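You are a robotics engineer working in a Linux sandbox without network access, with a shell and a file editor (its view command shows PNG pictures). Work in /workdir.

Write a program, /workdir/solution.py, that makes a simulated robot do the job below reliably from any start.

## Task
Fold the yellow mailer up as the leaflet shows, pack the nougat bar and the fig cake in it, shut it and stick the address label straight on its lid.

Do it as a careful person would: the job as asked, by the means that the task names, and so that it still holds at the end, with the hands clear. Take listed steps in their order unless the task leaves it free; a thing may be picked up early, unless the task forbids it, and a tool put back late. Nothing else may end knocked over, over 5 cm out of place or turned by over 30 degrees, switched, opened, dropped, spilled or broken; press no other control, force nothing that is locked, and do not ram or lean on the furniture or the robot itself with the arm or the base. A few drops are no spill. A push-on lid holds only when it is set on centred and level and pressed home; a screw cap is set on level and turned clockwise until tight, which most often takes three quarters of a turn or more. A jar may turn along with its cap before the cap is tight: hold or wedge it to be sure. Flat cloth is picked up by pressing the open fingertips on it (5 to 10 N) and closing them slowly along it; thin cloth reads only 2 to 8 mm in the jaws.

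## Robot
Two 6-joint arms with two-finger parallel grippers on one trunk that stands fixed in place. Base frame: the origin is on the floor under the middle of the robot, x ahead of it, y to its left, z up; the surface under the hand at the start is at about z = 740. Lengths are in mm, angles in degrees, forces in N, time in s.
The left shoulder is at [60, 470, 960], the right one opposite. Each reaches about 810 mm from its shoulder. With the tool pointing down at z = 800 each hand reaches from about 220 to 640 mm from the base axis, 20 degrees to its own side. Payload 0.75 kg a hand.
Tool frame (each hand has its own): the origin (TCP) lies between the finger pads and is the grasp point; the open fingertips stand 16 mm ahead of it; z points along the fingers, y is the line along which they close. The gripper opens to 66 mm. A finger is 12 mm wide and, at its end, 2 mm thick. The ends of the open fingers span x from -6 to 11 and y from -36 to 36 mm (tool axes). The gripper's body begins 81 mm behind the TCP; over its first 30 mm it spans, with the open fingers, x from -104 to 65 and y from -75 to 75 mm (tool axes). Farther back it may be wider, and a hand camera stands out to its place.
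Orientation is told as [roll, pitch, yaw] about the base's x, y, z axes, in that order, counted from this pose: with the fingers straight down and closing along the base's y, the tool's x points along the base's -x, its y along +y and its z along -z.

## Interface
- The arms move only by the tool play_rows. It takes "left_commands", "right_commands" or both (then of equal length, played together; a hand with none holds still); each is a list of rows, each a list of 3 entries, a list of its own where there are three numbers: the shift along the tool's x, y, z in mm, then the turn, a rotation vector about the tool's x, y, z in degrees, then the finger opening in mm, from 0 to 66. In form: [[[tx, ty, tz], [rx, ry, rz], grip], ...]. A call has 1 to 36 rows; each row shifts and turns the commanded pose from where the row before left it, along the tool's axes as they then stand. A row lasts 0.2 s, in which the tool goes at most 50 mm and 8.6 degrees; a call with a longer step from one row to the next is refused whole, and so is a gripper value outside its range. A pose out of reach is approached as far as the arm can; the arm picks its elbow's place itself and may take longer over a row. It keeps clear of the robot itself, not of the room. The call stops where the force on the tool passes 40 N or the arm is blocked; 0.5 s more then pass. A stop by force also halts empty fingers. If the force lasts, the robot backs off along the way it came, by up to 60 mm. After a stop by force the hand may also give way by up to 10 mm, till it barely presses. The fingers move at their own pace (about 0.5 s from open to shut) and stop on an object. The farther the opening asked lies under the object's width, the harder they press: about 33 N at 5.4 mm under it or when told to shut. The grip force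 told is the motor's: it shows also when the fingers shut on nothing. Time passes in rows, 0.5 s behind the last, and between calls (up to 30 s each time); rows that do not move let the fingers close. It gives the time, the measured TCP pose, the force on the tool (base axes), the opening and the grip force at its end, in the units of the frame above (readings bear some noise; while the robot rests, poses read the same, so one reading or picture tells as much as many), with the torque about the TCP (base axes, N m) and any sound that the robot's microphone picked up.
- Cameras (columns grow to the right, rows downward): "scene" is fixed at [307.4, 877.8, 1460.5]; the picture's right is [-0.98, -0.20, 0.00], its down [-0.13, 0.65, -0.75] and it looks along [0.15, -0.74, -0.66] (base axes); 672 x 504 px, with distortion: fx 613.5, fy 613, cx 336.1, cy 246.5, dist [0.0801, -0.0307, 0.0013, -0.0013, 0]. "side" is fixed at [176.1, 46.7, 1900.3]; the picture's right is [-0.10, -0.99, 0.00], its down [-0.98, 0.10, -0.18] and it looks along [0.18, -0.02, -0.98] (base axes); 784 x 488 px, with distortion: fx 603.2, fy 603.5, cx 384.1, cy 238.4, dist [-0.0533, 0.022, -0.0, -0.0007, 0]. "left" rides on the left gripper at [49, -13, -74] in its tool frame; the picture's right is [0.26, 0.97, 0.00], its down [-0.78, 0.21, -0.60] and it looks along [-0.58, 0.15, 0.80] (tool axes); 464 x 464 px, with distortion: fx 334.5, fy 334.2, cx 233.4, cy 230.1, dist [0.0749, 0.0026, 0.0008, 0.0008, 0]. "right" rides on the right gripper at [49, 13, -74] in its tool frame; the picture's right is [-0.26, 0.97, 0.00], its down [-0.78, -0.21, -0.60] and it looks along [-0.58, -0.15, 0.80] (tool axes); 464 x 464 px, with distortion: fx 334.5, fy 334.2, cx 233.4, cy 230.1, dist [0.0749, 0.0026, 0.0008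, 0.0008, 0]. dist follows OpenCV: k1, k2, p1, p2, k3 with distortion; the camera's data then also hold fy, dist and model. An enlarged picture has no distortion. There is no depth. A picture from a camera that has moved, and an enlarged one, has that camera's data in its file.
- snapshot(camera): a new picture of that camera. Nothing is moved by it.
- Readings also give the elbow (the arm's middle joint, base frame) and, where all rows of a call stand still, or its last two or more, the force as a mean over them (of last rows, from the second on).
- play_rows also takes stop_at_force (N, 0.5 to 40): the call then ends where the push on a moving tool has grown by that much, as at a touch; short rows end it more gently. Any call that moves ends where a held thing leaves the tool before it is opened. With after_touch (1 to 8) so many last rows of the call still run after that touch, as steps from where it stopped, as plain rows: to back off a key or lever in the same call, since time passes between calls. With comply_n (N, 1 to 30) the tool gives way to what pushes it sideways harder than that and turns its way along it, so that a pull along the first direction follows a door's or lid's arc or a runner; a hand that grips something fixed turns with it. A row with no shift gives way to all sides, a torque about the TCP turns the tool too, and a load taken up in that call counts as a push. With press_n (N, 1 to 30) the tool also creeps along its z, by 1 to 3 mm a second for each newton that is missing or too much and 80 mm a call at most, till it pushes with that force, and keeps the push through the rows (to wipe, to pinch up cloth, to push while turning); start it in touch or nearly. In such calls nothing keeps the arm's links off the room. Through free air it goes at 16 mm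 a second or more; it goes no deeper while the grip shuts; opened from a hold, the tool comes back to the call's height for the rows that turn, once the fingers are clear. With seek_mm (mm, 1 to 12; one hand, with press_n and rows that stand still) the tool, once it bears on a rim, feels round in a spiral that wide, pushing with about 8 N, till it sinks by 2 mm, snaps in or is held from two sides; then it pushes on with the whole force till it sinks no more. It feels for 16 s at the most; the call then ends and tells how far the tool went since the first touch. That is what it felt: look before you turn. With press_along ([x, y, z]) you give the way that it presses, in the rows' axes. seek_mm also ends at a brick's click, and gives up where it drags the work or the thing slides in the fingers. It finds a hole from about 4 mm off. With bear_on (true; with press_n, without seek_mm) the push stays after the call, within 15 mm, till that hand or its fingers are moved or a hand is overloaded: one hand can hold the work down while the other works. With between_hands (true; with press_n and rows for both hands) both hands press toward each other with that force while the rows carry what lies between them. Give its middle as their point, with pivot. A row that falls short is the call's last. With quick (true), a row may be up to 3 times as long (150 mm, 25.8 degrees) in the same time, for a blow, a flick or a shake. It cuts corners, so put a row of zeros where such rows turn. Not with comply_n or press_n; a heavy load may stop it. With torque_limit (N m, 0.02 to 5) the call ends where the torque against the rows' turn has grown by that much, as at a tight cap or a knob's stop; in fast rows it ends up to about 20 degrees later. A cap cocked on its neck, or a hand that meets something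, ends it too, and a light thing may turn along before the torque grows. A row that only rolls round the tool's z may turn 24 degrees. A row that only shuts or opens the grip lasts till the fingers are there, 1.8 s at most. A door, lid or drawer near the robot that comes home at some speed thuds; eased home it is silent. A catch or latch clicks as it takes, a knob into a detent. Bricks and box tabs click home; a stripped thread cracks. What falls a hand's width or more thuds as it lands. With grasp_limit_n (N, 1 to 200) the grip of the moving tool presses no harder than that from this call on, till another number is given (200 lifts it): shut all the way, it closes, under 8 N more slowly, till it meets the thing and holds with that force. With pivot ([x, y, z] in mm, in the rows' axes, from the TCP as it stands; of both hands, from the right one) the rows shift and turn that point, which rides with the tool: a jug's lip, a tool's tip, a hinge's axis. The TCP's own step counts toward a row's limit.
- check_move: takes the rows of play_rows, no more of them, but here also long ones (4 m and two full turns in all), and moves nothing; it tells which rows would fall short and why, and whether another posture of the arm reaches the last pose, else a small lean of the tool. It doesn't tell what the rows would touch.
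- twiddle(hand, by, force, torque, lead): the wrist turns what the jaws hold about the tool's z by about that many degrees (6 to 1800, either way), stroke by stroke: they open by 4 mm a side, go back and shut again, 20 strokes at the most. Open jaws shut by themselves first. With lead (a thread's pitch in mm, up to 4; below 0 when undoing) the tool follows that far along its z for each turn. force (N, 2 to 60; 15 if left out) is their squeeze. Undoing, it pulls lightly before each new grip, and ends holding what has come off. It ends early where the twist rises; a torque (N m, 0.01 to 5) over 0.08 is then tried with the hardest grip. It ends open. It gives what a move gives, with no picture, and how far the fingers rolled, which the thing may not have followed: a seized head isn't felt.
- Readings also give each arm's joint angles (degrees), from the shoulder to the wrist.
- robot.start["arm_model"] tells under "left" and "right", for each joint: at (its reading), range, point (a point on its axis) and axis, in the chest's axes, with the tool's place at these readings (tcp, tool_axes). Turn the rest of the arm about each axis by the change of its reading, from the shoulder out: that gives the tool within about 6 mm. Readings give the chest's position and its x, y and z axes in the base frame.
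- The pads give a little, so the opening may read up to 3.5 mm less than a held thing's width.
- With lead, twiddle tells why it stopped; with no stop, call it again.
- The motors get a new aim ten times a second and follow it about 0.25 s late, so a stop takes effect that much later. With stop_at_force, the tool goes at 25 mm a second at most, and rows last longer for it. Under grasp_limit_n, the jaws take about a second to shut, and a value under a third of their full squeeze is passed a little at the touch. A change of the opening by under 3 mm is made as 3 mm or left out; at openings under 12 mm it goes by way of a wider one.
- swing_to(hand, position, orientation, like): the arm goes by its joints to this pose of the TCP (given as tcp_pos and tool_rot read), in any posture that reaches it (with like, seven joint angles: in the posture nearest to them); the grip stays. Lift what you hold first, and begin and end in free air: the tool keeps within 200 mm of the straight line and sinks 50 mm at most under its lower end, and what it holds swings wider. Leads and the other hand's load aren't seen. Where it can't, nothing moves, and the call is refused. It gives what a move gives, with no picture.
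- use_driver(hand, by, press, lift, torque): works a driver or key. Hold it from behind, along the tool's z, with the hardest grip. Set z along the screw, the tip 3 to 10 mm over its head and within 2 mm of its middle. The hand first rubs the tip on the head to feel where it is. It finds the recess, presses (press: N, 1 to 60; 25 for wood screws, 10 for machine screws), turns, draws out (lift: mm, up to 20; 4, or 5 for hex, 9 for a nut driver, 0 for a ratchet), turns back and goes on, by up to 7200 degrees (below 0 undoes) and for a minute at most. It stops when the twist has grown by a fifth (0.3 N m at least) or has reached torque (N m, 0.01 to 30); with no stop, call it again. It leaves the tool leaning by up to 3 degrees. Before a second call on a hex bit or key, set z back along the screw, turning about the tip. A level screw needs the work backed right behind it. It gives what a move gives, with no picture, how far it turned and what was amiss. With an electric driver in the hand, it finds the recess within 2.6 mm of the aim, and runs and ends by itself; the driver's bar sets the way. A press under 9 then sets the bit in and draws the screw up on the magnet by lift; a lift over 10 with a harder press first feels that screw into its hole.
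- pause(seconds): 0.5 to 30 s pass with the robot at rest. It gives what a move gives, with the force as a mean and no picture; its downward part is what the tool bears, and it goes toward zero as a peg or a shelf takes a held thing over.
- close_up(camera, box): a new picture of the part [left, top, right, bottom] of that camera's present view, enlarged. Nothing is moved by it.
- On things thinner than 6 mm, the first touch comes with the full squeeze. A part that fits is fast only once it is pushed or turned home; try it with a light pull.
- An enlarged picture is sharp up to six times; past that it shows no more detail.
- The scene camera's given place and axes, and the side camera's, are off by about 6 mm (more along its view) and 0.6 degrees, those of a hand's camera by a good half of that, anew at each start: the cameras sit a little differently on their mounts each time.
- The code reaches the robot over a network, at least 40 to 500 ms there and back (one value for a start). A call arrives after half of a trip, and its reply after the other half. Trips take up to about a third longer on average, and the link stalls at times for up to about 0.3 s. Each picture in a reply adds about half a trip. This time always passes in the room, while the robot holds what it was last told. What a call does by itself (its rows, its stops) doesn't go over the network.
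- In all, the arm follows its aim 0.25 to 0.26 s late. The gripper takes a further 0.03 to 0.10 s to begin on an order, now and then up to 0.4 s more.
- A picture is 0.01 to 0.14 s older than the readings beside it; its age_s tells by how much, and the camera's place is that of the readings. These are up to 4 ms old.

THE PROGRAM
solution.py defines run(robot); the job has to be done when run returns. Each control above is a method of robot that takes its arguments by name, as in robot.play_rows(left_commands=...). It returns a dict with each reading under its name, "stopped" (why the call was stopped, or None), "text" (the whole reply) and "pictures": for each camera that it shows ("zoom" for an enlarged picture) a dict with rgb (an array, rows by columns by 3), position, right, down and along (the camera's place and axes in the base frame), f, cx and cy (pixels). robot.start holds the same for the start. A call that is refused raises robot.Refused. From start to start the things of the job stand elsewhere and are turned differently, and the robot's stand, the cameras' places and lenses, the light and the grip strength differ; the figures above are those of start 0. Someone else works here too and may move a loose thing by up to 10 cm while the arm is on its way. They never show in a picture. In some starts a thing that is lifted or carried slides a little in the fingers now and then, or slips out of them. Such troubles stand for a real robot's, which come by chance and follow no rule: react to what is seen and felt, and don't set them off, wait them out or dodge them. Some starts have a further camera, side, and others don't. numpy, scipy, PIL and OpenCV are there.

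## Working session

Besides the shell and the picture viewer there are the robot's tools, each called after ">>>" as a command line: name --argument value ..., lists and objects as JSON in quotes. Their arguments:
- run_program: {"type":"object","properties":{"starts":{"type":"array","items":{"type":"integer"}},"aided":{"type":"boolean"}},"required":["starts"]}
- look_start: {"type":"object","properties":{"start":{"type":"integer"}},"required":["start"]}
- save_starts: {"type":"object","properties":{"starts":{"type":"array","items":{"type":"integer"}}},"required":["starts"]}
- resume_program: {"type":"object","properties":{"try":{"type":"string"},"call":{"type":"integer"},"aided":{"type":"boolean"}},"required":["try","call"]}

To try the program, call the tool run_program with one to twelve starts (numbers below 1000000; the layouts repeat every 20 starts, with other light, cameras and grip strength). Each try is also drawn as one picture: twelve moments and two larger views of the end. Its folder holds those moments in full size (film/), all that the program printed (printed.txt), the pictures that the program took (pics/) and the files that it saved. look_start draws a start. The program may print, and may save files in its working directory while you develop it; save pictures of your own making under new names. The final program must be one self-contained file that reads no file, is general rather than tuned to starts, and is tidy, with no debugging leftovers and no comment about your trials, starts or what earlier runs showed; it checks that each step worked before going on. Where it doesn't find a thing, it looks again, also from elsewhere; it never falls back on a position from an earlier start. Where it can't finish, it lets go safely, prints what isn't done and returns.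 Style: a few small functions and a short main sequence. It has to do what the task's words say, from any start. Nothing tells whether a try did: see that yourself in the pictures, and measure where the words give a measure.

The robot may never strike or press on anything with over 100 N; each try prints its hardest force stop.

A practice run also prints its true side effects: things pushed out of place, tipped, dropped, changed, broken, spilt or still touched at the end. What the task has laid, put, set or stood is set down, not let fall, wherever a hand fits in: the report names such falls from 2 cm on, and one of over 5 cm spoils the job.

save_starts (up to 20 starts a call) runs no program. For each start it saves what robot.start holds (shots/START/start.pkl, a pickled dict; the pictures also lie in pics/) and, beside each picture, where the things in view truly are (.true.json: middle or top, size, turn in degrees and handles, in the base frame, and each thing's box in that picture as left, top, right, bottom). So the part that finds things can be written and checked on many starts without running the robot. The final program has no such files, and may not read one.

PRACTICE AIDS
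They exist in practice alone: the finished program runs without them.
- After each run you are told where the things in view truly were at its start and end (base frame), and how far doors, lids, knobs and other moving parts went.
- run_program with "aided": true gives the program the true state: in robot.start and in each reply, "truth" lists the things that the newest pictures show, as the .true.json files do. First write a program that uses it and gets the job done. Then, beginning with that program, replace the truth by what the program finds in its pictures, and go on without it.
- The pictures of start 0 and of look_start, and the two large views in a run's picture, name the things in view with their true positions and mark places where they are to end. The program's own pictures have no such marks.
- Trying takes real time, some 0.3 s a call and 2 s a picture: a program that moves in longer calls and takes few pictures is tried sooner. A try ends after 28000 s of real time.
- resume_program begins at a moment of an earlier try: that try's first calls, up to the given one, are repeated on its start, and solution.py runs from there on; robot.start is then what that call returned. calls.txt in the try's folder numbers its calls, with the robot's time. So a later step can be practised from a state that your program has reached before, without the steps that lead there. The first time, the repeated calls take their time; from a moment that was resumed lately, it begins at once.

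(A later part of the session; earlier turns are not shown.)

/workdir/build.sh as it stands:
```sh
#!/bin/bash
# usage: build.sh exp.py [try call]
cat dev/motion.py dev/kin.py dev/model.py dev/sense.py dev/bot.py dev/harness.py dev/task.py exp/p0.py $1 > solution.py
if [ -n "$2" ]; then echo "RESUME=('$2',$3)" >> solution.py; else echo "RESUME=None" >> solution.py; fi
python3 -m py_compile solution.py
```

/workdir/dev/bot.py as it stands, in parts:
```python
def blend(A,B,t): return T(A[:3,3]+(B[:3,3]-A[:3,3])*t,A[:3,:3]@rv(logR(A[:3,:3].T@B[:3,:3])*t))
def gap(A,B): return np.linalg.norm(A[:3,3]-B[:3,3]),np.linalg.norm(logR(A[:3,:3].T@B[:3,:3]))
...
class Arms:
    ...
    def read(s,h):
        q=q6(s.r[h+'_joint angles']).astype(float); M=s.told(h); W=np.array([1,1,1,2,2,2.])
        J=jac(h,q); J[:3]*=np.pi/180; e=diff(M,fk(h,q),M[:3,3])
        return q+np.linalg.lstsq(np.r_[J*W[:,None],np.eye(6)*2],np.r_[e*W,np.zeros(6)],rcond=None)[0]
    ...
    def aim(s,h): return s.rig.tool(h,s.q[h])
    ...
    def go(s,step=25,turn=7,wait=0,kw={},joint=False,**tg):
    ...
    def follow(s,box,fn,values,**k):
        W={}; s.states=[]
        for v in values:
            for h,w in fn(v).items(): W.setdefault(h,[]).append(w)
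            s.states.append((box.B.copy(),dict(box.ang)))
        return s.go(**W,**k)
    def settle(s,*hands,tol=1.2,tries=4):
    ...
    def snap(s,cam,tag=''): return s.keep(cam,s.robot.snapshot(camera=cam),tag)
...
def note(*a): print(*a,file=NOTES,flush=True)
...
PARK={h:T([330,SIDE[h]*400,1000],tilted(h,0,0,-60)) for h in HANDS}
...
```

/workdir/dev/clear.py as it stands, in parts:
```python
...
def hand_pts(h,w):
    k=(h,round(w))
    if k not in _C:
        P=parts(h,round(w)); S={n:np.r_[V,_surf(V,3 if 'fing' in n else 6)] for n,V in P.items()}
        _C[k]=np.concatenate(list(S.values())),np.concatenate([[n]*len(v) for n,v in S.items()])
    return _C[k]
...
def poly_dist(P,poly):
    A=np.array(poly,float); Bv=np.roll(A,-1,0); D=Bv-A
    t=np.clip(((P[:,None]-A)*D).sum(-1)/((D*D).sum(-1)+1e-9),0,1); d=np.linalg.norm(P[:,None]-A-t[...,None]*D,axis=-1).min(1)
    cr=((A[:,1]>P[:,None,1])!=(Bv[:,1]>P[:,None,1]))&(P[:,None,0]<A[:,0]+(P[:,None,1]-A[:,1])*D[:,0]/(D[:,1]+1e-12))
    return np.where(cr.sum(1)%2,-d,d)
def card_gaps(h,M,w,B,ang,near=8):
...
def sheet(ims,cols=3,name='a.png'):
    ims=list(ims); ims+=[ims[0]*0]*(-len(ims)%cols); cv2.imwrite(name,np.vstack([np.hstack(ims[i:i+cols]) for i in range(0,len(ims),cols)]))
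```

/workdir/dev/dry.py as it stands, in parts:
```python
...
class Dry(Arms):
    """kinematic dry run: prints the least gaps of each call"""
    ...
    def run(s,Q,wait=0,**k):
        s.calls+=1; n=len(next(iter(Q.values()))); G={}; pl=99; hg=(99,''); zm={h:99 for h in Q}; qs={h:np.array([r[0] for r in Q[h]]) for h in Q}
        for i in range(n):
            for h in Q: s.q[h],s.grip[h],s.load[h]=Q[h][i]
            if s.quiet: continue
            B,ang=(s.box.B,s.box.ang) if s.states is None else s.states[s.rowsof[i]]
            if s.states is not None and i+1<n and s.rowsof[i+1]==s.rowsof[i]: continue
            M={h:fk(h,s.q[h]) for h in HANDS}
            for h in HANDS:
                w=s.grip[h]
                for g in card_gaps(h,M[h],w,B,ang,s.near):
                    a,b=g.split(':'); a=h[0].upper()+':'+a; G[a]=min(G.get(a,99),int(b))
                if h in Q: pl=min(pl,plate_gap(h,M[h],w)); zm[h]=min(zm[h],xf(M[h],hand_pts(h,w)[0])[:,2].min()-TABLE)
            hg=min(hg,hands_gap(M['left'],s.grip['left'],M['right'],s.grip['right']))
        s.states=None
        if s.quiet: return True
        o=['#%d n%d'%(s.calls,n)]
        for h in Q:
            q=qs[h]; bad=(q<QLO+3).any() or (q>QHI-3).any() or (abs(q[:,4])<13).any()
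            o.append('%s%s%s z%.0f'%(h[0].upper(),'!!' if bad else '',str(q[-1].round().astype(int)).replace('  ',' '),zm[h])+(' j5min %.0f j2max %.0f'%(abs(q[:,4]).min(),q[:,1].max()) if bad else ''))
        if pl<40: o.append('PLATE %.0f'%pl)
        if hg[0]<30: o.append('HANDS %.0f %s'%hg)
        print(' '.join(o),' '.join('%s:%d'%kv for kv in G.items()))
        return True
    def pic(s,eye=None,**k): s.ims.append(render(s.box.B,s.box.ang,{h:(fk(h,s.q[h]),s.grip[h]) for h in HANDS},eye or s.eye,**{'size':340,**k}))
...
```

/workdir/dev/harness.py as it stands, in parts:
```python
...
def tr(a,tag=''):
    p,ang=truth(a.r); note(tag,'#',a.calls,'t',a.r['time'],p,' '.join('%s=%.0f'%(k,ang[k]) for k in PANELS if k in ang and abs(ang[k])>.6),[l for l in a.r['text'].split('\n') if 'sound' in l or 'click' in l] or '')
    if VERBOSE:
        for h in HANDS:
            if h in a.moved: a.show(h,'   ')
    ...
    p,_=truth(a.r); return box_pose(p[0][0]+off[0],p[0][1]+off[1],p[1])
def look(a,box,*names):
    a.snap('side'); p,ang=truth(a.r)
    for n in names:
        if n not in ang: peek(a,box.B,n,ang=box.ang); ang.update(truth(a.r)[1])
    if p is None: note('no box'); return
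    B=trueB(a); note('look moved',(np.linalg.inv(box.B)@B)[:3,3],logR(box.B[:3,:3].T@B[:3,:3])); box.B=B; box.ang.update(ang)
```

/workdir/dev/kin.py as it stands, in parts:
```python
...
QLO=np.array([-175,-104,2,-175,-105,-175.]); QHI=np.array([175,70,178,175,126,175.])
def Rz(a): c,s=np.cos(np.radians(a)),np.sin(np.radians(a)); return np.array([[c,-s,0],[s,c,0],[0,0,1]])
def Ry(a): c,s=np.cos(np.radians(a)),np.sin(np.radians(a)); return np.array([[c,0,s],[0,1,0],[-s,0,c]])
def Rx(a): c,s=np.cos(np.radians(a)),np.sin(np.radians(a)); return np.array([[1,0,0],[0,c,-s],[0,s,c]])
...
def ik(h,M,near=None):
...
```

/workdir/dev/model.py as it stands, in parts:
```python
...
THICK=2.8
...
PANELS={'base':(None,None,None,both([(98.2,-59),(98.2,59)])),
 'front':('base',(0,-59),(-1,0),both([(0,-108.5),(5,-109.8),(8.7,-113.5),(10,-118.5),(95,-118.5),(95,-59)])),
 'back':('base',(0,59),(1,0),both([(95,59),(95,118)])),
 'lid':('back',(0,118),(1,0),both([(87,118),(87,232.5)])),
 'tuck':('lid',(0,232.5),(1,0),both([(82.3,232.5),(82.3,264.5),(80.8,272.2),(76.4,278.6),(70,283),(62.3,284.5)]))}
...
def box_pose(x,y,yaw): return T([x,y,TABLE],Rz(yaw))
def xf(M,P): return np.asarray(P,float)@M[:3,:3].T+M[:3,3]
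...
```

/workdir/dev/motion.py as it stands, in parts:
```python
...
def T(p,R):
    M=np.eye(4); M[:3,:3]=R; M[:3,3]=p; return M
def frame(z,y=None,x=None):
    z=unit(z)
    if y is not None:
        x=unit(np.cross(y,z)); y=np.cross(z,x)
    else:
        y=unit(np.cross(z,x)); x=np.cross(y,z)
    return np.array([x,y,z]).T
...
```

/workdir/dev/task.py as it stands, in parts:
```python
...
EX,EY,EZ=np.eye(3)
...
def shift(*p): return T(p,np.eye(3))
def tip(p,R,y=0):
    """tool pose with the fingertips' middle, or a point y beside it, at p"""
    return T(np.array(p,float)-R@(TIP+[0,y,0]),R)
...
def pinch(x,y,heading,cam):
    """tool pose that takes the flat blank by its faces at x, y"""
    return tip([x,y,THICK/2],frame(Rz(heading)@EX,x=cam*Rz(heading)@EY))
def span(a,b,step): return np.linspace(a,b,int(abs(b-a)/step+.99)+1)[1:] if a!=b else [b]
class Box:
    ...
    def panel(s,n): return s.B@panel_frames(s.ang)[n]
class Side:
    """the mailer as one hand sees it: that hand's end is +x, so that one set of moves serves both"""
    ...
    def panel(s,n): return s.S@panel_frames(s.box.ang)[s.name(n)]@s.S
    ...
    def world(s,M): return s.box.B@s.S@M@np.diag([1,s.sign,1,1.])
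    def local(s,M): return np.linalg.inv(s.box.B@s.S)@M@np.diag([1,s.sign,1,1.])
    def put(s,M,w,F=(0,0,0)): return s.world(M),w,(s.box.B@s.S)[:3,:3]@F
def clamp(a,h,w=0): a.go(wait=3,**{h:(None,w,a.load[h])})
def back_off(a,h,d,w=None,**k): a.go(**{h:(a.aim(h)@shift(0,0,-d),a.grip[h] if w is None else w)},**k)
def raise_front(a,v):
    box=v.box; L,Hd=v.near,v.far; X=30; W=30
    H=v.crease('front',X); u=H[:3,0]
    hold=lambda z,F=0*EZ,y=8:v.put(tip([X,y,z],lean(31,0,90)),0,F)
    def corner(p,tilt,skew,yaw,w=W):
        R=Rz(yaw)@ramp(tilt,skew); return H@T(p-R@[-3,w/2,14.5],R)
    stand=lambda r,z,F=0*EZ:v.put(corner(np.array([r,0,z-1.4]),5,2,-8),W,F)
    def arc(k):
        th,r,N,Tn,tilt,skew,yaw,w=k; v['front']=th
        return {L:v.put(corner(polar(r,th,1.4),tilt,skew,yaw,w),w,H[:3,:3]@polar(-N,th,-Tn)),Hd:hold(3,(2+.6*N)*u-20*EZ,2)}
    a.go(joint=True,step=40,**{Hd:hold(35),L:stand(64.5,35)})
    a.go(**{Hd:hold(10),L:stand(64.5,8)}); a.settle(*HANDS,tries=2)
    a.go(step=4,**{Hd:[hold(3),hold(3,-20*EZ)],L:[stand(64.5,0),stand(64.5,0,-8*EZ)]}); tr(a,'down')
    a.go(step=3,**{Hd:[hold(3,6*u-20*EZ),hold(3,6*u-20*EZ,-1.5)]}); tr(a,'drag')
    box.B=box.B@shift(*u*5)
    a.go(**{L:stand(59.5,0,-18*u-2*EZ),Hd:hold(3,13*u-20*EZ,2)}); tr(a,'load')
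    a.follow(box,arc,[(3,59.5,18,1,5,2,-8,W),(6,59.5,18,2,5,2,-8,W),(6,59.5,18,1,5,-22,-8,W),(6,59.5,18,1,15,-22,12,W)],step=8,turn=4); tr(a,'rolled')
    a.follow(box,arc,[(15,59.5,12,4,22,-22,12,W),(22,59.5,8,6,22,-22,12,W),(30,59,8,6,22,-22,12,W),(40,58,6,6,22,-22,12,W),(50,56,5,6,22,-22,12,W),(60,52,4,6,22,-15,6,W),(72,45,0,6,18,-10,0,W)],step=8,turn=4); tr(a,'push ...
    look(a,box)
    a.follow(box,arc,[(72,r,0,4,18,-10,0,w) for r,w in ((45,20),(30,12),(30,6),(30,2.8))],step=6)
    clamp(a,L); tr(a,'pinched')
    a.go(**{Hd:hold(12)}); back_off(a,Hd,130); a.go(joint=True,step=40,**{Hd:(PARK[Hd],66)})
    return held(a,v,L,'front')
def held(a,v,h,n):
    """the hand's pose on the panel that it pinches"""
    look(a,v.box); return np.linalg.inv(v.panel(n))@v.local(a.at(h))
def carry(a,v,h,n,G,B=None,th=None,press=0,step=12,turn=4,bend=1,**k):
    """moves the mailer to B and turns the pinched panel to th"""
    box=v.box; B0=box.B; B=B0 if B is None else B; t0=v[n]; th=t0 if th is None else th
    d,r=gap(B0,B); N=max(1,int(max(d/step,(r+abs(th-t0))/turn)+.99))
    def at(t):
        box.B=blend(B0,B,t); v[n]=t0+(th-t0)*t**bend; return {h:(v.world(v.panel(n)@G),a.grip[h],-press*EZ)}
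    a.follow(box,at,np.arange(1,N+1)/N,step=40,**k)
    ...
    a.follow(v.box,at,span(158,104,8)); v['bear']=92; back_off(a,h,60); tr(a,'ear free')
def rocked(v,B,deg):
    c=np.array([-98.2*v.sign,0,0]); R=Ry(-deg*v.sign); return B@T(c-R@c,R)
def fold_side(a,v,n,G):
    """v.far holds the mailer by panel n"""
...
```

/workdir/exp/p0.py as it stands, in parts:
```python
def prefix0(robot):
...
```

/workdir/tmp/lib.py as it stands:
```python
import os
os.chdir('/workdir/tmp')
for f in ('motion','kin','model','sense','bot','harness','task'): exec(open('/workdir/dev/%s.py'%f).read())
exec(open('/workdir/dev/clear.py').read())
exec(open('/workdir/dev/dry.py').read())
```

```bash
cd /workdir
python3 - <<'E'
s=open('dev/task.py').read()
i=s.index("def carry"); j=s.index("def rocked")
s=s[:i]+'''class Grip:
    def __init__(s,a,v,n):
        s.v=v; s.n=n; s.G=np.linalg.inv(v.panel(n))@v.local(a.at(v.near))
    def pose(s): return s.v.world(s.v.panel(s.n)@s.G)
def carry(a,box,grips,B=None,press=0,step=12,turn=4,wait=0,**ang):
    """moves the mailer to B and its creases to the given angles; the hands that pinch it go along"""
    B0=box.B; B=B0 if B is None else B; old={n:box.ang[n] for n in ang}
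    d,r=gap(B0,B); N=max(1,int(max(d/step,(r+max([0]+[abs(ang[n]-old[n]) for n in ang]))/turn)+.99))
    def at(t):
        box.B=blend(B0,B,t); box.ang.update({n:old[n]+(ang[n]-old[n])*t for n in ang})
        return {g.v.near:(g.pose(),0,-press*EZ) for g in grips}
    a.follow(box,at,np.arange(1,N+1)/N,step=40,wait=wait)
def tipped(B,deg,lift=0):
    c=np.array([0,-59,0.]); return shift(0,0,lift)@B@T(c-Rx(deg)@c,Rx(deg))
def crease_front(a,box,g,flat):
    carry(a,box,[g],front=90,press=7); tr(a,90)
    carry(a,box,[g],shift(-45,0,0)@flat,front=100,press=3); tr(a,'moved')
    carry(a,box,[g],front=148,press=8,wait=1); tr(a,'over')
    carry(a,box,[g],front=95,press=3); tr(a,'back')
def raise_back(a,v,gf,flat):
    """v.near takes the back wall while the other hand holds the mailer up by its front wall"""
    box=v.box; h=v.near
    carry(a,box,[gf],tipped(shift(-30,0,0)@flat,8,90),front=59,wait=2); tr(a,'tipped'); look(a,box,hung=gf)
    M=v.panel('back')@pinch(80,88,210,1)
    a.go(joint=True,step=40,**{h:v.put(shift(0,0,30)@M@shift(0,0,-100),60)})
    a.go(**{h:[v.put(M@shift(0,0,-90),60),v.put(M,60)]},step=15); a.settle(h); tr(a,'around')
    clamp(a,h); tr(a,'shut'); g=Grip(a,v,'back')
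    carry(a,box,[gf,g],tipped(shift(-15,0,0)@flat,8,45),front=70,back=35); tr(a,'half')
    carry(a,box,[gf,g],flat,front=92,back=80,press=3); tr(a,'down')
    clamp(a,v.far,24); back_off(a,v.far,60); a.go(joint=True,step=40,**{v.far:PARK[v.far]}); tr(a,'alone')
    carry(a,box,[g],back=116,press=8,wait=1); tr(a,'over')
    carry(a,box,[g],back=91,press=12,wait=1); tr(a,'back'); look(a,box); box.ang['front']=88
    return Grip(a,v,'back')
def finger(p,R,w,way):
    """tool pose with the tip of the finger that lies toward way at p"""
    return tip(p,R,w/2*np.sign(R[:,1]@way))
def fold_front_ear(a,v):
    h=v.near; R=frame(-EZ,x=EX)
    def at(k):
        th,w=k; v['fear']=np.clip(th,0,175)
        p=[95,-59,30]+Rz(th)@[40,-np.interp(th,[0,60,120,150,180],[12,15,13,6,4.2]),0]
        return {h:v.put(finger(p,R,w,EY),w)}
    M,w,_=at((-15,40))[h]
    a.go(joint=True,step=40,**{h:(shift(0,0,50)@M,w)}); a.go(step=15,**{h:(M,w)}); tr(a,'behind')
    a.follow(v.box,at,[(t,np.interp(t,[0,60,130,180],[40,62,56,5.6])) for t in span(-15,180,8)]); clamp(a,h); tr(a,'ear over')
    a.follow(v.box,at,[(t,np.interp(t,[0,60,130,180],[40,62,56,5.6])) for t in span(180,85,8)]); tr(a,'ear open'); v['fear']=95
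    back_off(a,h,50)
def fold_back_ear(a,v):
    h=v.near
    def at(th):
        v['bear']=np.clip(th,0,175); w=np.interp(th,[0,60,110,160],[56,30,30,60])
        R=Ry(np.interp(th,[0,60],[10,0]))@Rx(np.interp(th,[0,60,120,160],[30,22,20,22]))@frame(-EZ,x=EX)
        p=[95,59,32]+Rz(-th)@[41,np.interp(th,[0,60,90,130,160],[10,11,12,7,3]),0]
        return {h:v.put(finger(p,R,w,EY),w)}
    M,w,_=at(-12)[h]; o=v.box.B[:3,:3]@[v.sign*40,0,0]
    a.go(joint=True,step=40,**{h:(shift(*o+60*EZ)@M,w)}); a.go(step=15,**{h:[(shift(*o)@M,w),(M,w)]}); tr(a,'behind')
    a.follow(v.box,at,span(-12,164,8),wait=1); tr(a,'ear over')
    a.follow(v.box,at,span(164,85,8)); v['bear']=95; back_off(a,h,60); tr(a,'ear free')
'''+s[j:]
s=s.replace("    return held(a,v,L,'front')\n","    look(a,box); return Grip(a,v,'front')\n")
i=s.index("def held("); j=s.index("class Grip"); s=s[:i]+s[j:]
open('dev/task.py','w').write(s)
s=open('dev/harness.py').read()
s=s.replace("def look(a,box,*names):","def look(a,box,*names,hung=None):").replace("    if p is None: note('no box'); return\n","""    if hung:
        box.ang.update(ang); box.B=a.at(hung.v.near)@np.linalg.inv(hung.pose())@box.B; note('hung',box.B[:3,3],p); return
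    if p is None: note('no box'); return
""")
open('dev/harness.py','w').write(s)
E
cat > tmp/t.py <<'E'
exec(open('/workdir/tmp/lib.py').read())
box=Box(box_pose(425,30,-90)); a=Dry(box); L=Side(box,-1); R=Side(box,1); a.quiet=True; flat=box_pose(390,30,-90)
g=raise_front(a,L); a.quiet=False; crease_front(a,box,g,flat);  gb=raise_back(a,R,g,flat); a.pic()
fold_back_ear(a,L); a.pic(); fold_front_ear(a,L); a.pic()
sheet(a.ims,4)
E
python3 tmp/t.py
```

```text
#13 n6 L[ 51 38 87  9 47 -45] z28 L:front/finger+1:-1
   -- 90
#14 n7 L[ 54 36 93 18 50 -47] z28 L:front/finger+1:-1
   -- moved
#15 n12 L!![ 41 69 48 44 102 -50] z-2 j5min 54 j2max 69 L:front/finger+1:-1 L:back/rail:-1
   -- over
#16 n14 L[ 56 34 97 14 45 -43] z7 L:front/finger+1:-1 L:back/rail:5
   -- back
#17 n11 L[ 76 20 112 -58 41 26] z37 PLATE 29 L:front/finger+1:-1
   -- tipped
#18 n17 R[ 15 63 55 80 101 -36] z77 L:front/finger+1:-1
#19 n9 R!![ 25 65 58 84 91 -41] z41 j5min 91 j2max 67 L:front/finger+1:-1
   -- around
#20 n1 R[ 25 65 58 84 91 -41] z41 L:front/finger+1:-1 R:back/finger+1:-1 R:bearR/finger+1:-1 R:wingR/finger+1:-1
   -- shut
#21 n9 L[ 69 25 109 -43 33 10] z70 R[ 26 57 68 75 76 -72] z40 PLATE 20 L:front/finger+1:-1 R:back/finger+1:-1 R:bearR/finger+1:-1 R:wingR/finger+1:-1
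   -- half
#22 n14 L[ 53 36 91 11 46 -44] z29 R[ 30  52  86  85  53 -118] z21 PLATE 27 L:front/finger+1:-1 R:back/finger+1:-1 R:bearR/finger+1:-1 R:wingR/finger+1:-1
   -- down
#23 n1 L[ 53 36 91 11 46 -44] z28 R:back/finger+1:-1 R:bearR/finger+1:-1 R:wingR/finger+1:-1
#24 n3 L[ 52 29 91 10 53 -43] z48 R:back/finger+1:-1 R:bearR/finger+1:-1 R:wingR/finger+1:-1
#25 n9 L[ 15 -14 117  0  77 -103] z99 R:back/finger+1:-1 R:bearR/finger+1:-1 R:wingR/finger+1:-1
   -- alone
#26 n9 R!![ 36  46 105 123  43 -182] z9 j5min 43 j2max 50 R:back/finger+1:-1 R:bearR/finger+1:-1 R:wingR/finger+1:-1
   -- over
#27 n7 R!![ 31  49  93  93  47 -135] z11 j5min 43 j2max 49 R:back/finger+1:-1 R:bearR/finger+1:-1 R:wingR/finger+1:-1
   -- back
#28 n13 L[ 41 20 117 -42 19 -9] z62 R:back/finger+1:-1 R:bearR/finger+1:-1 R:wingR/finger+1:-1
#29 n7 L[ 45 33 110 -59 17 13] z2 R:back/finger+1:-1 R:bearR/finger+1:-1 R:wingR/finger+1:-1 L:outerL/finger-1:-1 L:topL/finger-1:-1 L:innerL/finger-1:-1 L:wingL/finger+1:-1 L:bearL/finger+1:4 L:fearL/rail:5 L:wingL/root+1:-1
   -- behind
#30 n22 L[ 55 40 90 -28 41 -15] z2 L:outerL/finger-1:-1 L:bearL/finger+1:-1 L:fearL/rail:6 L:wingL/root+1:-1 R:back/finger+1:-1 R:bearR/finger+1:-1 R:wingR/finger+1:-1 L:wingL/finger+1:-1 L:wingL/rail:-1 L:front/finger-1:-1 L:fearL/finger-1:4 L:base/finger-1:6 L:lid/rail:2
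   -- ear over
#31 n10 L[ 52 32 103 -30 35 -14] z9 L:front/finger-1:-1 L:bearL/finger+1:-1 R:back/finger+1:-1 R:bearR/finger+1:-1 R:wingR/finger+1:-1 L:fearL/finger-1:4
#32 n3 L[ 55 23 106 -26 41 -17] z39 R:back/finger+1:-1 R:bearR/finger+1:-1 R:wingR/finger+1:-1
   -- ear free
#33 n4 L[ 54 19 110  0 51 -36] z73 R:back/finger+1:-1 R:bearR/finger+1:-1 R:wingR/finger+1:-1
#34 n4 L[ 54 26 112  0 43 -36] z29 R:back/finger+1:-1 R:bearR/finger+1:-1 R:wingR/finger+1:-1 L:fearL/finger+1:5
   -- behind
#35 n25 L[ 55 38 88  0 54 -35] z29 L:fearL/finger+1:-1 R:back/finger+1:-1 R:bearR/finger+1:-1 R:wingR/finger+1:-1 L:front/finger-1:-1
#36 n1 L[ 55 38 88  0 54 -35] z30 L:front/finger-1:-1 L:fearL/finger+1:-1 R:back/finger+1:-1 R:bearR/finger+1:-1 R:wingR/finger+1:-1
   -- ear over
#37 n12 L[ 50 32 100  0 48 -40] z29 L:front/finger-1:0 L:fearL/finger+1:0 R:back/finger+1:-1 R:bearR/finger+1:-1 R:wingR/finger+1:-1
   -- ear open
#38 n2 L[ 50 26 99  0 56 -40] z54 R:back/finger+1:-1 R:bearR/finger+1:-1 R:wingR/finger+1:-1
```

```bash
cd /workdir; cat > tmp/s1.py <<'E'
exec(open('/workdir/tmp/lib.py').read())
box=Box(box_pose(390,30,-90)); v=Side(box,-1); h='left'; box.ang.update(front=88,back=91)
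rng=np.random.default_rng(0)
def score(th,x,verbose=False):
    tf,ts,ro,w,z=x; v['bear']=max(th,0)
    R=Ry(ts)@Rx(tf)@frame(-EZ,x=EX)@Rz(ro)
    n=Rz(-th)@EY; p=np.array([95,59,z])+Rz(-th)@[42,0,0]
    M=finger(p,R,w,EY)
    P,N=hand_pts(h,w); Wd=v.world(M); L=xf(np.linalg.inv(box.panel('bearL')),xf(Wd,P))
    near=(poly_dist(L[:,:2],PANELS['bearL'][3])<0)&(L[:,2]>-25)&(L[:,2]<22)
    side=np.sign(R[:,1]@EY)*v.sign
    k=near&((N=='finger%+d'%side)|(w<3))
    if not k.any(): return -99
    off=L[k,2].max()
    M=finger(p+n*off,R,w,EY); Wd=v.world(M)
    q=ik(h,Wd)
    if q is None: return -99
    G=card_gaps(h,Wd,w,box.B,box.ang,14); g=[int(s.split(':')[1]) for s in G if not s.startswith('bearL/finger%+d'%side) and not (w<3 and s.startswith('bearL/fing'))]
    s=min([14]+g+[(abs(q[4])-14)*.8,(q-QLO).min()-3,(QHI-q).min()-3])
    if verbose: print(th,np.round(x),'off %.0f'%off,q.round(),G,s)
    return s
for th in (0,30,60,90,120,160):
    best=[]
    for i in range(260):
        x=np.array([rng.uniform(-5,42),rng.uniform(-15,45),rng.uniform(-40,40),rng.choice([0,0,0,30,50]),rng.uniform(26,36)])
        best.append((score(th,x),x))
    best.sort(key=lambda b:-b[0])
    for s,x in best[:5]: score(th,x,True)
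E
time python3 tmp/s1.py
```

```text
0 [ -2.  35. -35.  30.  30.] off 6 [  24.   36.  102.   55.   42. -143.] ['bearL/finger+1:-0', 'wingL/finger+1:14'] 14
0 [-2. 35. -9. 30. 29.] off 2 [  25.   36.  103.   54.   41. -117.] ['bearL/finger+1:-0'] 14
0 [ 4. 43. 14.  0. 34.] off 11 [  22.   37.  104.   71.   40. -111.] ['bearL/finger-1:-0'] 14
0 [-1. 38. 35.  0. 29.] off 13 [ 23.  39.  97.  55.  44. -73.] ['bearL/finger-1:-0'] 14
0 [  1.  36. -19.  30.  34.] off 4 [  25.   34.  105.   58.   38. -130.] ['bearL/finger+1:-0'] 14
30 [ -3.  44. -20.   0.  26.] off 7 [  22.   38.  104.   68.   46. -143.] ['bearL/finger-1:-0'] 14
30 [-2. 43.  6.  0. 29.] off 6 [  23.   37.  105.   69.   44. -117.] ['bearL/finger-1:-0'] 14
30 [ 4. 38. 32.  0. 35.] off 5 [ 26.  33. 108.  66.  35. -86.] ['bearL/finger-1:-0'] 14
30 [ -4.  42. -23.   0.  32.] off 7 [  23.   37.  103.   64.   46. -141.] ['bearL/finger-1:-0'] 14
30 [ 1. 44.  4.  0. 27.] off 6 [  23.   36.  108.   75.   41. -124.] ['bearL/finger-1:-0'] 14
60 [ 8. 44. 17.  0. 33.] off 5 [  28.   32.  115.   89.   33. -121.] ['bearL/finger-1:-0'] 14
60 [ 7. 43. -5.  0. 32.] off 6 [  28.   32.  115.   87.   33. -141.] ['bearL/finger-1:-0'] 14
60 [ 9. 45. 31. 30. 28.] off 3 [  30.   32.  118.   98.   32. -115.] ['bearL/finger+1:-0'] 14
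60 [ 8. 43. -5.  0. 34.] off 6 [  29.   31.  116.   89.   31. -143.] ['bearL/finger-1:-0'] 13.714779352019498
60 [ 37.   0. -40.   0.  29.] off 22 [ 53.  32. 112. -71.  30. -15.] ['bearL/finger+1:-1'] 12.928179227890196
90 [ 36. -11.  26.   0.  35.] off 15 [ 59.  36. 102. -56.  45.  33.] ['bearL/finger-1:0'] 14
90 [38. -7. -4.  0. 36.] off 12 [ 59.  35. 105. -60.  41.  10.] ['bearL/finger-1:-0'] 14
90 [ 7. 43. 13.  0. 34.] off 6 [  31.   32.  114.   87.   31. -121.] ['bearL/finger-1:-0'] 13.756233380408293
90 [33.  2.  1.  0. 33.] off 12 [ 55.  32. 108. -57.  30.  15.] ['bearL/finger-1:0'] 13.148404434832873
90 [37.  5.  2.  0. 34.] off 12 [ 56.  32. 112. -71.  30.  31.] ['bearL/finger-1:0'] 12.434613668562926
120 [35.  2.  8.  0. 29.] off 9 [ 57.  35. 104. -58.  33.  24.] ['bearL/finger+1:-0'] 14
120 [34. -7. 14.  0. 32.] off 11 [ 59.  38.  97. -51.  44.  18.] ['bearL/finger+1:0'] 14
120 [33.  2. 12.  0. 29.] off 10 [ 57.  35. 102. -53.  34.  22.] ['bearL/finger+1:-0'] 14
120 [37.  2. -2.  0. 33.] off 9 [ 58.  35. 104. -62.  34.  18.] ['bearL/finger+1:-0'] 14
120 [ 31.  -9. -30.   0.  34.] off 11 [ 59.  38.  95. -45.  46. -32.] ['front/finger-1:13', 'bearL/finger+1:-0'] 13
160 [ 39.   2. -25.   0.  36.] off 4 [ 58.  39.  96. -60.  37.  -8.] ['front/rail:6', 'back/finger+1:12', 'lid/rail:12', 'bearL/finger+1:-0', 'fearL/rail:9'] 6
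160 [38.  9. -3.  0. 34.] off 5 [ 56.  37. 101. -65.  29.  22.] ['front/rail:5', 'lid/rail:11', 'bearL/finger+1:-0', 'fearL/rail:12', 'wingL/rail:11'] 5
160 [ 33. -15.   3.  30.  31.] off 6 [ 61.  46.  83. -45.  55.  -3.] ['base/finger-1:9', 'front/rail:4', 'lid/rail:14', 'bearL/finger+1:-0'] 4
160 [41.  3.  6.  0. 34.] off 6 [ 59.  39.  98. -66.  36.  29.] ['front/rail:4', 'bearL/finger+1:-0'] 4
160 [41.  6. 14.  0. 35.] off 6 [ 58.  38. 100. -71.  33.  43.] ['front/rail:4', 'bearL/finger+1:-0'] 4
real	0m29.497s
user	0m26.815s
sys	0m2.669s
```

```bash
cd /workdir; python3 - <<'E'
s=open('dev/task.py').read()
i=s.index("def fold_back_ear"); j=s.index("def rocked")
s=s[:i]+'''def fold_back_ear(a,v):
    h=v.near
    def at(th):
        v['bear']=np.clip(th,0,175)
        R=Rz(np.interp(th,[0,90,160],[5,-5,-16]))@Ry(63)@frame(-EZ,x=EX)
        p=[95,59-THICK/2,27]+Rz(-th)@[np.interp(th,[0,90,160],[42,38,34]),np.interp(th,[0,30,60,90,120,160],[10,6,5,5,5,4]),0]
        return {h:v.put(tip(p,R),0)}
    M,w,_=at(-15)[h]
    a.go(joint=True,step=40,**{h:(shift(0,0,30)@M@shift(0,0,-50),w)}); a.go(step=15,**{h:[M@shift(0,0,-40),M]}); tr(a,'behind')
    a.follow(v.box,at,span(-15,164,8),wait=1); tr(a,'ear over')
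    a.follow(v.box,at,span(164,100,8)); v['bear']=95; back_off(a,h,70); tr(a,'ear free')
'''+s[j:]
s=s.replace("front=148,press=8","front=144,press=8").replace("((45,20),(30,12),(30,6),(30,2.8))","((45,20),(34,12),(34,6),(34,2.8))").replace("back=116,press=8","back=108,press=8")
open('dev/task.py','w').write(s)
s=open('dev/dry.py').read()
s=s.replace("                for g in card_gaps(h,M[h],w,B,ang,s.near):\n","                for g in card_gaps(h,M[h],w,B,ang,s.near):\n                    if h not in Q and 'finger' in g: continue\n")
open('dev/dry.py','w').write(s)
E
cat > tmp/t.py <<'E'
exec(open('/workdir/tmp/lib.py').read())
box=Box(box_pose(425,30,-90)); a=Dry(box); L=Side(box,-1); R=Side(box,1); a.quiet=True; flat=box_pose(390,30,-90)
g=raise_front(a,L);  crease_front(a,box,g,flat);  gb=raise_back(a,R,g,flat); a.pic(); a.quiet=False
fold_back_ear(a,L); a.pic(); fold_front_ear(a,L); a.pic()
sheet(a.ims,4)
E
python3 tmp/t.py
```

```text
#28 n10 L[ 10  41  99  75  67 -136] z65 
#29 n6 L[ 16  49  95  81  62 -140] z12 
   -- behind
#30 n23 L[ 31  43 112 123  47 -157] z12 L:bearL/finger-1:0 L:bearL/finger+1:0 L:fearL/rail:2 L:wingL/finger+1:-1 L:back/finger+1:2 L:lid/finger+1:3
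   -- ear over
#31 n8 L[ 26  42 115 109  53 -155] z12 L:bearL/finger+1:0 L:fearL/rail:2 L:wingL/finger+1:2
#32 n3 L[ 17  34 123 100  56 -154] z23 
   -- ear free
#33 n16 L[ 54 19 110  0 51 -36] z40 L:fearL/finger+1:-1
#34 n4 L[ 54 26 112  0 43 -36] z29 L:fearL/finger+1:5
   -- behind
#35 n25 L[ 55 38 88  0 54 -35] z29 L:fearL/finger+1:-1 L:front/finger-1:-1
#36 n1 L[ 55 38 88  0 54 -35] z30 L:front/finger-1:-1 L:fearL/finger+1:-1
   -- ear over
#37 n12 L[ 50 32 100  0 48 -40] z29 L:front/finger-1:0 L:fearL/finger+1:0
   -- ear open
#38 n2 L[ 50 26 99  0 56 -40] z54 
```

```bash
cd /workdir; python3 - <<'E'
s=open('dev/task.py').read()
i=s.index("def rocked")
s=s[:i]+'''def fold_side(a,v,g):
    """g is the other hand's hold on the mailer"""
    box=v.box; h=v.near; B=box.B; loose={'back':box.ang['back']} if g.n=='back' else {}
    tool=lambda ts,tf:Ry(ts)@Rx(tf)@frame(-EZ,x=-EY)
    W=lambda M:B@v.S@M@np.diag([1,v.sign,1,1.])
    carry(a,box,[g],tipped(B,16),press=2,wait=1,**{n:t-12 for n,t in loose.items()}); tr(a,'tipped')
    R=tool(42,0); Y=36
    a.go(joint=True,step=40,**{h:(W(tip([250,Y,70],R)),0)})
    a.go(step=12,**{h:[W(tip([238,Y,5],R)),W(tip([212,Y,5],R))]}); tr(a,'at edge')
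    a.go(step=8,**{h:W(tip([211,Y,30],R))})
    carry(a,box,[g],B,press=12,**loose); tr(a,'lowered')
    def at(th,phi,Y,ts,tf,w,r=44):
        v['outer']=th; v['top']=v['inner']=phi/2
        return {h:v.put(finger(xf(v.panel('inner'),[164+r,Y,-1.5]),tool(ts,tf),w,-EX),w)}
    def rise(th): return at(th,th/2,np.interp(th,[15,60],[Y,-5]),np.interp(th,[30,90],[42,28]),np.interp(th,[50,90],[0,22]),np.interp(th,[60,90],[0,60]),np.interp(th,[15,45],[48,42]))
    a.follow(box,rise,span(14,50,5),wait=1); tr(a,'half')
    a.follow(box,rise,span(50,90,5),wait=1); tr(a,'up')
    def roll(phi):
        v['top']=v['inner']=phi/2; ts=np.interp(phi,[45,90,165],[28,25,0]); X=xf(v.panel('inner'),[164+42,0,-1.5])[0]
        return at(90,phi,-5,ts,22,np.clip((99.6+np.interp(phi,[45,75,90,170],[20,6,1,0])-X)/np.cos(np.radians(ts)),9,66),42)
    for t0,t1 in ((45,75),(75,100),(100,125),(125,150),(150,180)):
        a.follow(box,roll,span(t0,t1,8),wait=1); tr(a,t1); look(a,Box(B))
    clamp(a,h); tr(a,'squeezed')
    clamp(a,h,30); tr(a,'open'); back_off(a,h,70)
'''
s=s.replace("[5,-5,-16]","[5,-8,-20]").replace("p=[95,59-THICK/2,27]","p=[95,59-THICK/2,25]")
s=s.replace("v['bear']=95; back_off(a,h,70); tr(a,'ear free')","v['bear']=95; back_off(a,h,50); a.go(**{h:shift(0,0,80)@a.aim(h)}); tr(a,'ear free')")
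s=s.replace("""    M,w,_=at((-15,40))[h]
    a.go(joint=True,step=40,**{h:(shift(0,0,50)@M,w)})""","""    M,w,_=at((-15,40))[h]
    a.go(joint=True,step=40,**{h:(shift(0,0,70)@M,w)})""")
s=s.replace("""v['fear']=95
    back_off(a,h,50)""","""v['fear']=95
    back_off(a,h,70)""")
s=s.replace("    carry(a,box,[g],back=91,press=12,wait=1); tr(a,'back')","    carry(a,box,[g],back=91,press=3); carry(a,box,[g],shift(50,0,0)@flat,press=3); carry(a,box,[g],press=12,wait=1); tr(a,'back')")
open('dev/task.py','w').write(s)
E
cat > tmp/t.py <<'E'
exec(open('/workdir/tmp/lib.py').read())
box=Box(box_pose(425,30,-90)); a=Dry(box); L=Side(box,-1); R=Side(box,1); a.quiet=True; flat=box_pose(390,30,-90)
g=raise_front(a,L);  crease_front(a,box,g,flat);  gb=raise_back(a,R,g,flat); a.pic(); a.quiet=False
fold_back_ear(a,L); a.pic(); fold_front_ear(a,L); a.pic(); fold_side(a,L,gb); a.pic()
sheet(a.ims,4)
E
python3 tmp/t.py
```

```text
#30 n10 L[  9  47  85  71  70 -128] z63 
#31 n6 L[ 14  55  81  76  65 -131] z10 
   -- behind
#32 n23 L[ 29  46 103 121  43 -151] z10 L:bearL/finger-1:0 L:bearL/finger+1:0 L:fearL/rail:-1 L:wingL/finger+1:1 L:back/finger+1:4 L:lid/finger+1:6
   -- ear over
#33 n8 L[ 23  46 106 106  51 -149] z10 L:bearL/finger+1:0 L:fearL/rail:-1 L:wingL/finger+1:5
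#34 n2 L[ 18  40 112 101  54 -149] z21 
#35 n4 L[ 18  27 114  92  52 -135] z53 
   -- ear free
#36 n13 L[ 48 22 101  0 57 -42] z80 
#37 n5 L[ 48 30 104  0 47 -42] z30 L:fearL/finger+1:5
   -- behind
#38 n25 L[ 50 43 79  0 59 -40] z29 L:fearL/finger+1:-1 L:front/finger-1:-1
#39 n1 L[ 50 43 79  0 59 -40] z29 L:front/finger-1:-1 L:fearL/finger+1:-1
   -- ear over
#40 n12 L[ 45 37 90  0 53 -45] z29 L:front/finger-1:0 L:fearL/finger+1:0
   -- ear open
#41 n3 L[ 45 29 88  0 63 -45] z53 
#42 n8 R[ 29  48  85  86  47 -128] z25 R:back/finger+1:-1 R:bearR/finger+1:-1 R:wingR/finger+1:-1
   -- tipped
#43 n14 L[ 6 32 103 55 55 -31] z67 L:wingL/rail:-1 L:tuck/dummy:-1 L:lid/dummy:-1 L:wingL/dummy:-1
#44 n9 L[ 11 42 101 62 48 -37] z3 L:innerL/finger-1:-1
   -- at edge
#45 n4 L[ 12 38 101 60 49 -33] z10 L:innerL/finger-1:-1 L:innerL/finger+1:-1
#46 n8 R[ 28  54  79  84  50 -125] z20 R:back/finger+1:-1 R:bearR/finger+1:-1 R:wingR/finger+1:-1
   -- lowered
#47 n8 L[ 22 27 104 51 46 -14] z41 L:innerL/finger+1:-1 L:innerL/finger-1:-1
   -- half
#48 n8 L!![ 40 24 111 26 12 22] z67 j5min 12 j2max 25 L:innerL/finger-1:-1
   -- up
#49 n4 L!![ 43 27 108 13 12 36] z51 j5min 12 j2max 27 L:innerL/finger-1:-1 L:outerL/finger+1:5
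   -- 75
#50 n4 L!![ 44 30 105 -4 14 52] z38 j5min 12 j2max 30 L:outerL/finger+1:0 L:innerL/finger-1:-1
   -- 100
#51 n4 L[ 47 34 100 -19 23 65] z28 L:outerL/finger+1:0 L:innerL/finger-1:0
   -- 125
#52 n4 L[ 49 37 95 -25 32 69] z22 L:lid/dummy:2 L:tuck/dummy:1 L:outerL/finger+1:0 L:innerL/finger-1:0 L:topL/finger+1:5 L:wingL/dummy:3
   -- 150
#53 n4 L[ 49 38 94 -28 37 71] z16 L:lid/dummy:1 L:tuck/dummy:1 L:outerL/finger+1:0 L:topL/finger+1:1 L:innerL/finger-1:1 L:wingL/dummy:2 L:fearL/finger+1:5 L:bearL/finger-1:4 L:fearL/finger-1:0
   -- 180
#54 n1 L[ 49 38 94 -28 37 71] z16 L:lid/dummy:2 L:tuck/dummy:1 L:outerL/finger+1:-1 L:topL/finger+1:-1 L:innerL/finger-1:-1 L:bearL/finger-1:4 L:fearL/finger-1:-1 L:wingL/dummy:2
   -- squeezed
#55 n1 L[ 49 38 94 -28 37 71] z16 L:lid/dummy:2 L:tuck/dummy:1 L:wingL/dummy:2
   -- open
#56 n3 L[ 52 28 97 -25 44 69] z38 
```

```bash
cd /workdir; python3 - <<'E'
s=open('dev/task.py').read()
s=s.replace("tipped(B,16),press=2,wait=1,**{n:t-12","tipped(B,20),press=2,wait=1,**{n:t-15")
s=s.replace("""    a.go(joint=True,step=40,**{h:(W(tip([250,Y,70],R)),0)})
    a.go(step=12,**{h:[W(tip([238,Y,5],R)),W(tip([212,Y,5],R))]}); tr(a,'at edge')
    a.go(step=8,**{h:W(tip([211,Y,30],R))})""","""    a.go(joint=True,step=40,**{h:(W(tip([260,Y,80],R)),0)})
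    a.go(step=12,**{h:[W(tip([238,Y,4],R)),W(tip([212,Y,4],R))]}); tr(a,'at edge')
    a.go(step=8,**{h:W(tip([210,Y,32],R))})""")
s=s.replace("np.interp(th,[15,60],[Y,-5]),np.interp(th,[30,90],[42,28]),np.interp(th,[50,90],[0,22])","np.interp(th,[15,70],[Y,-18]),np.interp(th,[30,90],[42,22]),np.interp(th,[60,90],[0,10])")
s=s.replace("ts=np.interp(phi,[45,90,165],[28,25,0]); X=xf(v.panel('inner'),[164+42,0,-1.5])[0]","ts=np.interp(phi,[45,90,165],[22,22,0]); r=np.interp(phi,[110,180],[42,32]); X=xf(v.panel('inner'),[164+r,0,-1.5])[0]")
s=s.replace("at(90,phi,-5,ts,22,","at(90,phi,-18,ts,np.interp(phi,[45,130],[10,22]),").replace("9,66),42)","9,66),r)")
s=s.replace("shift(50,0,0)@flat","shift(65,0,0)@flat")
s=s.replace("""    a.go(joint=True,step=40,**{h:(shift(0,0,30)@M@shift(0,0,-50),w)}); a.go(step=15,**{h:[M@shift(0,0,-40),M]})""","""    a.go(joint=True,step=40,**{h:(shift(0,0,50)@M@shift(0,0,-70),w)}); a.go(step=15,**{h:[M@shift(0,0,-40),M]})""")
open('dev/task.py','w').write(s)
E
sed -i 's/^fold_back_ear(a,L); a.pic(); fold_front_ear(a,L);/fold_front_ear(a,L); a.pic(); fold_back_ear(a,L);/' tmp/t.py; python3 tmp/t.py | cut -c1-220
```

```text
#30 n8 L[ 47 23 98  0 58 -43] z99 
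#31 n5 L[ 47 31 101  0 48 -43] z30 L:fearL/finger+1:5
   -- behind
#32 n25 L[ 49 44 75  0 60 -41] z29 L:fearL/finger+1:-1 L:front/finger-1:-1
#33 n1 L[ 49 44 75  0 60 -41] z30 L:front/finger-1:-1 L:fearL/finger+1:-1
   -- ear over
#34 n12 L[ 44 38 87  0 55 -46] z29 L:front/finger-1:0 L:fearL/finger+1:0
   -- ear open
#35 n3 L[ 44 31 85  0 64 -46] z53 
#36 n10 L[  6  46  81  68  73 -123] z75 L:wingL/rail:1
#37 n8 L[ 14  58  76  75  66 -128] z10 
   -- behind
#38 n23 L[ 28  48 100 118  42 -148] z10 L:bearL/finger-1:0 L:bearL/finger+1:0 L:wingL/finger+1:1 L:back/finger+1:4 L:lid/finger+1:6
   -- ear over
#39 n8 L[ 23  47 102 103  51 -146] z10 L:bearL/finger+1:0 L:wingL/finger+1:5
#40 n2 L[ 17  41 109  99  54 -146] z21 
#41 n4 L[ 17  29 110  91  53 -133] z53 
   -- ear free
#42 n10 R[ 29  48  82  84  48 -126] z25 R:back/finger+1:-1 R:bearR/finger+1:-1 R:wingR/finger+1:-1
   -- tipped
#43 n14 L[ 5 33 99 52 57 -29] z78 
#44 n10 L[ 11 44 97 60 49 -34] z2 L:innerL/finger-1:-1
   -- at edge
#45 n4 L[ 11 40 97 58 51 -31] z9 L:innerL/finger-1:-1
#46 n10 R[ 28  56  75  82  50 -122] z20 R:back/finger+1:-1 R:bearR/finger+1:-1 R:wingR/finger+1:-1
   -- lowered
#47 n8 L[ 22 29 100 47 47 -9] z41 L:innerL/finger+1:-1 L:innerL/finger-1:-1
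   -- half
#48 n8 L[38 27 99 19 34 25] z74 L:innerL/finger-1:-1
   -- up
#49 n4 L[ 41 29 100 15 26 32] z56 L:innerL/finger-1:-1 L:outerL/finger+1:5
   -- 75
#50 n4 L[ 43 32 100  2 23 44] z41 L:outerL/finger+1:0 L:innerL/finger-1:0
   -- 100
#51 n4 L[ 47 34 98 -18 26 63] z31 L:outerL/finger+1:0 L:innerL/finger-1:0
   -- 125
#52 n4 L[ 49 36 95 -25 34 69] z27 L:outerL/finger+1:0 L:innerL/finger-1:0 L:topL/finger+1:4
   -- 150
#53 n4 L[ 49 37 93 -27 38 69] z26 L:outerL/finger+1:0 L:topL/finger+1:1 L:innerL/finger-1:0 L:fearL/finger+1:4 L:fearL/finger-1:1
   -- 180
#54 n1 L[ 49 37 93 -27 38 69] z26 L:outerL/finger+1:-1 L:topL/finger+1:-1 L:innerL/finger-1:-1 L:fearL/finger-1:-1
   -- squeezed
#55 n1 L[ 49 37 93 -27 38 69] z26 
   -- open
#56 n3 L[ 52 27 96 -25 45 68] z48 
```

```bash
cd /workdir; cat > exp/e17.py <<'E'
def main(robot):
    a,box,L,R=prefix0(robot); flat=box_pose(390,30,-90)
    g=raise_front(a,L); crease_front(a,box,g,flat)
    gb=raise_back(a,R,g,flat); a.snap('scene'); a.snap('side'); tr(a,'walls')
    fold_front_ear(a,L); a.snap('scene'); look(a,Box(box.B)); tr(a,'fear')
    fold_back_ear(a,L); a.snap('scene'); look(a,Box(box.B)); tr(a,'bear')
    fold_side(a,L,gb); a.snap('scene'); look(a,Box(box.B)); tr(a,'side')
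E
./build.sh exp/e17.py 029_start11 59
```

```text
(no output)
```

>>> resume_program --try "029_start11" --call 59 --aided true

```text
start 11: the program ran to its end; ended at 159 s after 12 calls; force stops 0; side effects: sweets box front is still touched; picture: runs/030_start11/film.png
truly, at the start (base frame, mm): yellow mailer middle [333.0, -6.0, 741.0], turned -96.0 degrees; nougat bar middle [501.0, 412.0, 748.0], turned 69.0 degrees; yellow mailer inside top [337.0, -7.0, 743.0], turned -96.0 degrees; fig cake middle [291.0, 330.0, 749.0], turned 147.0 degrees; address label middle [477.0, -396.0, 816.0], turned -68.0 degrees; yellow mailer left inner wall middle [353.0, 186.0, 741.0], turned to 0.0 degrees (shut 90.0, open 0.0); yellow mailer left wall top middle [349.0, 154.0, 741.0], turned to 0.0 degrees (shut 90.0, open 0.0); yellow mailer left outer wall middle [346.0, 121.0, 741.0], turned to -0.0 degrees (shut 90.0, open 0.0); yellow mailer left back ear middle [432.0, 105.0, 741.0], turned to 0.0 degrees (shut 90.0, open 0.0); yellow mailer right outer wall middle [319.0, -134.0, 741.0], turned to -0.0 degrees (shut 90.0, open 0.0); yellow mailer right wall top middle [316.0, -166.0, 741.0], turned to 0.0 degrees (shut 90.0, open 0.0); yellow mailer right back ear middle [407.0, -136.0, 741.0], turned to 0.0 degrees (shut 90.0, open 0.0); yellow mailer left front ear middle [258.0, 123.0, 741.0], turned to -0.0 degrees (shut 90.0, open 0.0); yellow mailer right inner wall middle [313.0, -198.0, 741.0], turned to 0.0 degrees (shut 90.0, open 0.0); yellow mailer right front ear middle [233.0, -118.0, 741.0], turned to -0.0 degrees (shut 90.0, open 0.0); yellow mailer back wall middle [421.0, -16.0, 741.0], turned to -0.0 degrees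 (shut 90.0, open 0.0)
truly, at the end (base frame, mm): yellow mailer middle [357.0, 33.0, 817.0], turned -90.0 degrees; nougat bar middle [501.0, 412.0, 748.0], turned 69.0 degrees; yellow mailer inside top [361.0, 33.0, 818.0], turned -90.0 degrees; fig cake middle [291.0, 330.0, 749.0], turned 147.0 degrees; address label middle [477.0, -396.0, 816.0], turned -68.0 degrees; yellow mailer front wall middle [281.0, 33.0, 855.0], turned to 37.5 degrees (shut 90.0, open 0.0); yellow mailer left front ear middle [281.0, 154.0, 854.0], turned to -1.2 degrees (shut 90.0, open 0.0); yellow mailer left outer wall middle [356.0, 161.0, 817.0], turned to 0.3 degrees (shut 90.0, open 0.0); yellow mailer right front ear middle [282.0, -88.0, 854.0], turned to -1.2 degrees (shut 90.0, open 0.0); yellow mailer left wall top middle [356.0, 194.0, 818.0], turned to -0.0 degrees (shut 90.0, open 0.0); yellow mailer right outer wall middle [357.0, -95.0, 818.0], turned to 0.1 degrees (shut 90.0, open 0.0); yellow mailer left inner wall middle [356.0, 226.0, 818.0], turned to 0.0 degrees (shut 90.0, open 0.0); yellow mailer back wall middle [443.0, 33.0, 796.0], turned to -0.1 degrees (shut 90.0, open 0.0); yellow mailer left back ear middle [441.0, 155.0, 796.0], turned to 0.3 degrees (shut 90.0, open 0.0); yellow mailer right wall top middle [357.0, -128.0, 818.0], turned to 0.0 degrees (shut 90.0, open 0.0); yellow mailer right back ear middle [442.0, -88.0, 796.0], turned to 0.1 degrees (shut 90.0, open 0.0)
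truly, parts that move: yellow mailer left inner wall turns from 90 (shut) to 0 (open) degrees: 0 at the start, 0 to 0 on the way, 0 at the end; yellow mailer left wall top turns from 90 (shut) to 0 (open) degrees: 0 at the start, 0 to 0 on the way, -0 at the end; yellow mailer left outer wall turns from 90 (shut) to 0 (open) degrees: -0 at the start, -0 to 0.3 on the way, 0.3 at the end; yellow mailer left back ear turns from 90 (shut) to 0 (open) degrees: 0 at the start, 0 to 0.3 on the way, 0.3 at the end; yellow mailer right outer wall turns from 90 (shut) to 0 (open) degrees: -0 at the start, -0 to 0.2 on the way, 0.1 at the end; yellow mailer right wall top turns from 90 (shut) to 0 (open) degrees: 0 at the start, 0 to 0 on the way, 0 at the end; yellow mailer right back ear turns from 90 (shut) to 0 (open) degrees: 0 at the start, 0 to 0.2 on the way, 0.1 at the end; yellow mailer left front ear turns from 90 (shut) to 0 (open) degrees: -0 at the start, -6.7 to -0 on the way, -1.2 at the end
FAIL joint limit right [ 15.  75.  40.  82. 104. -24.]
```

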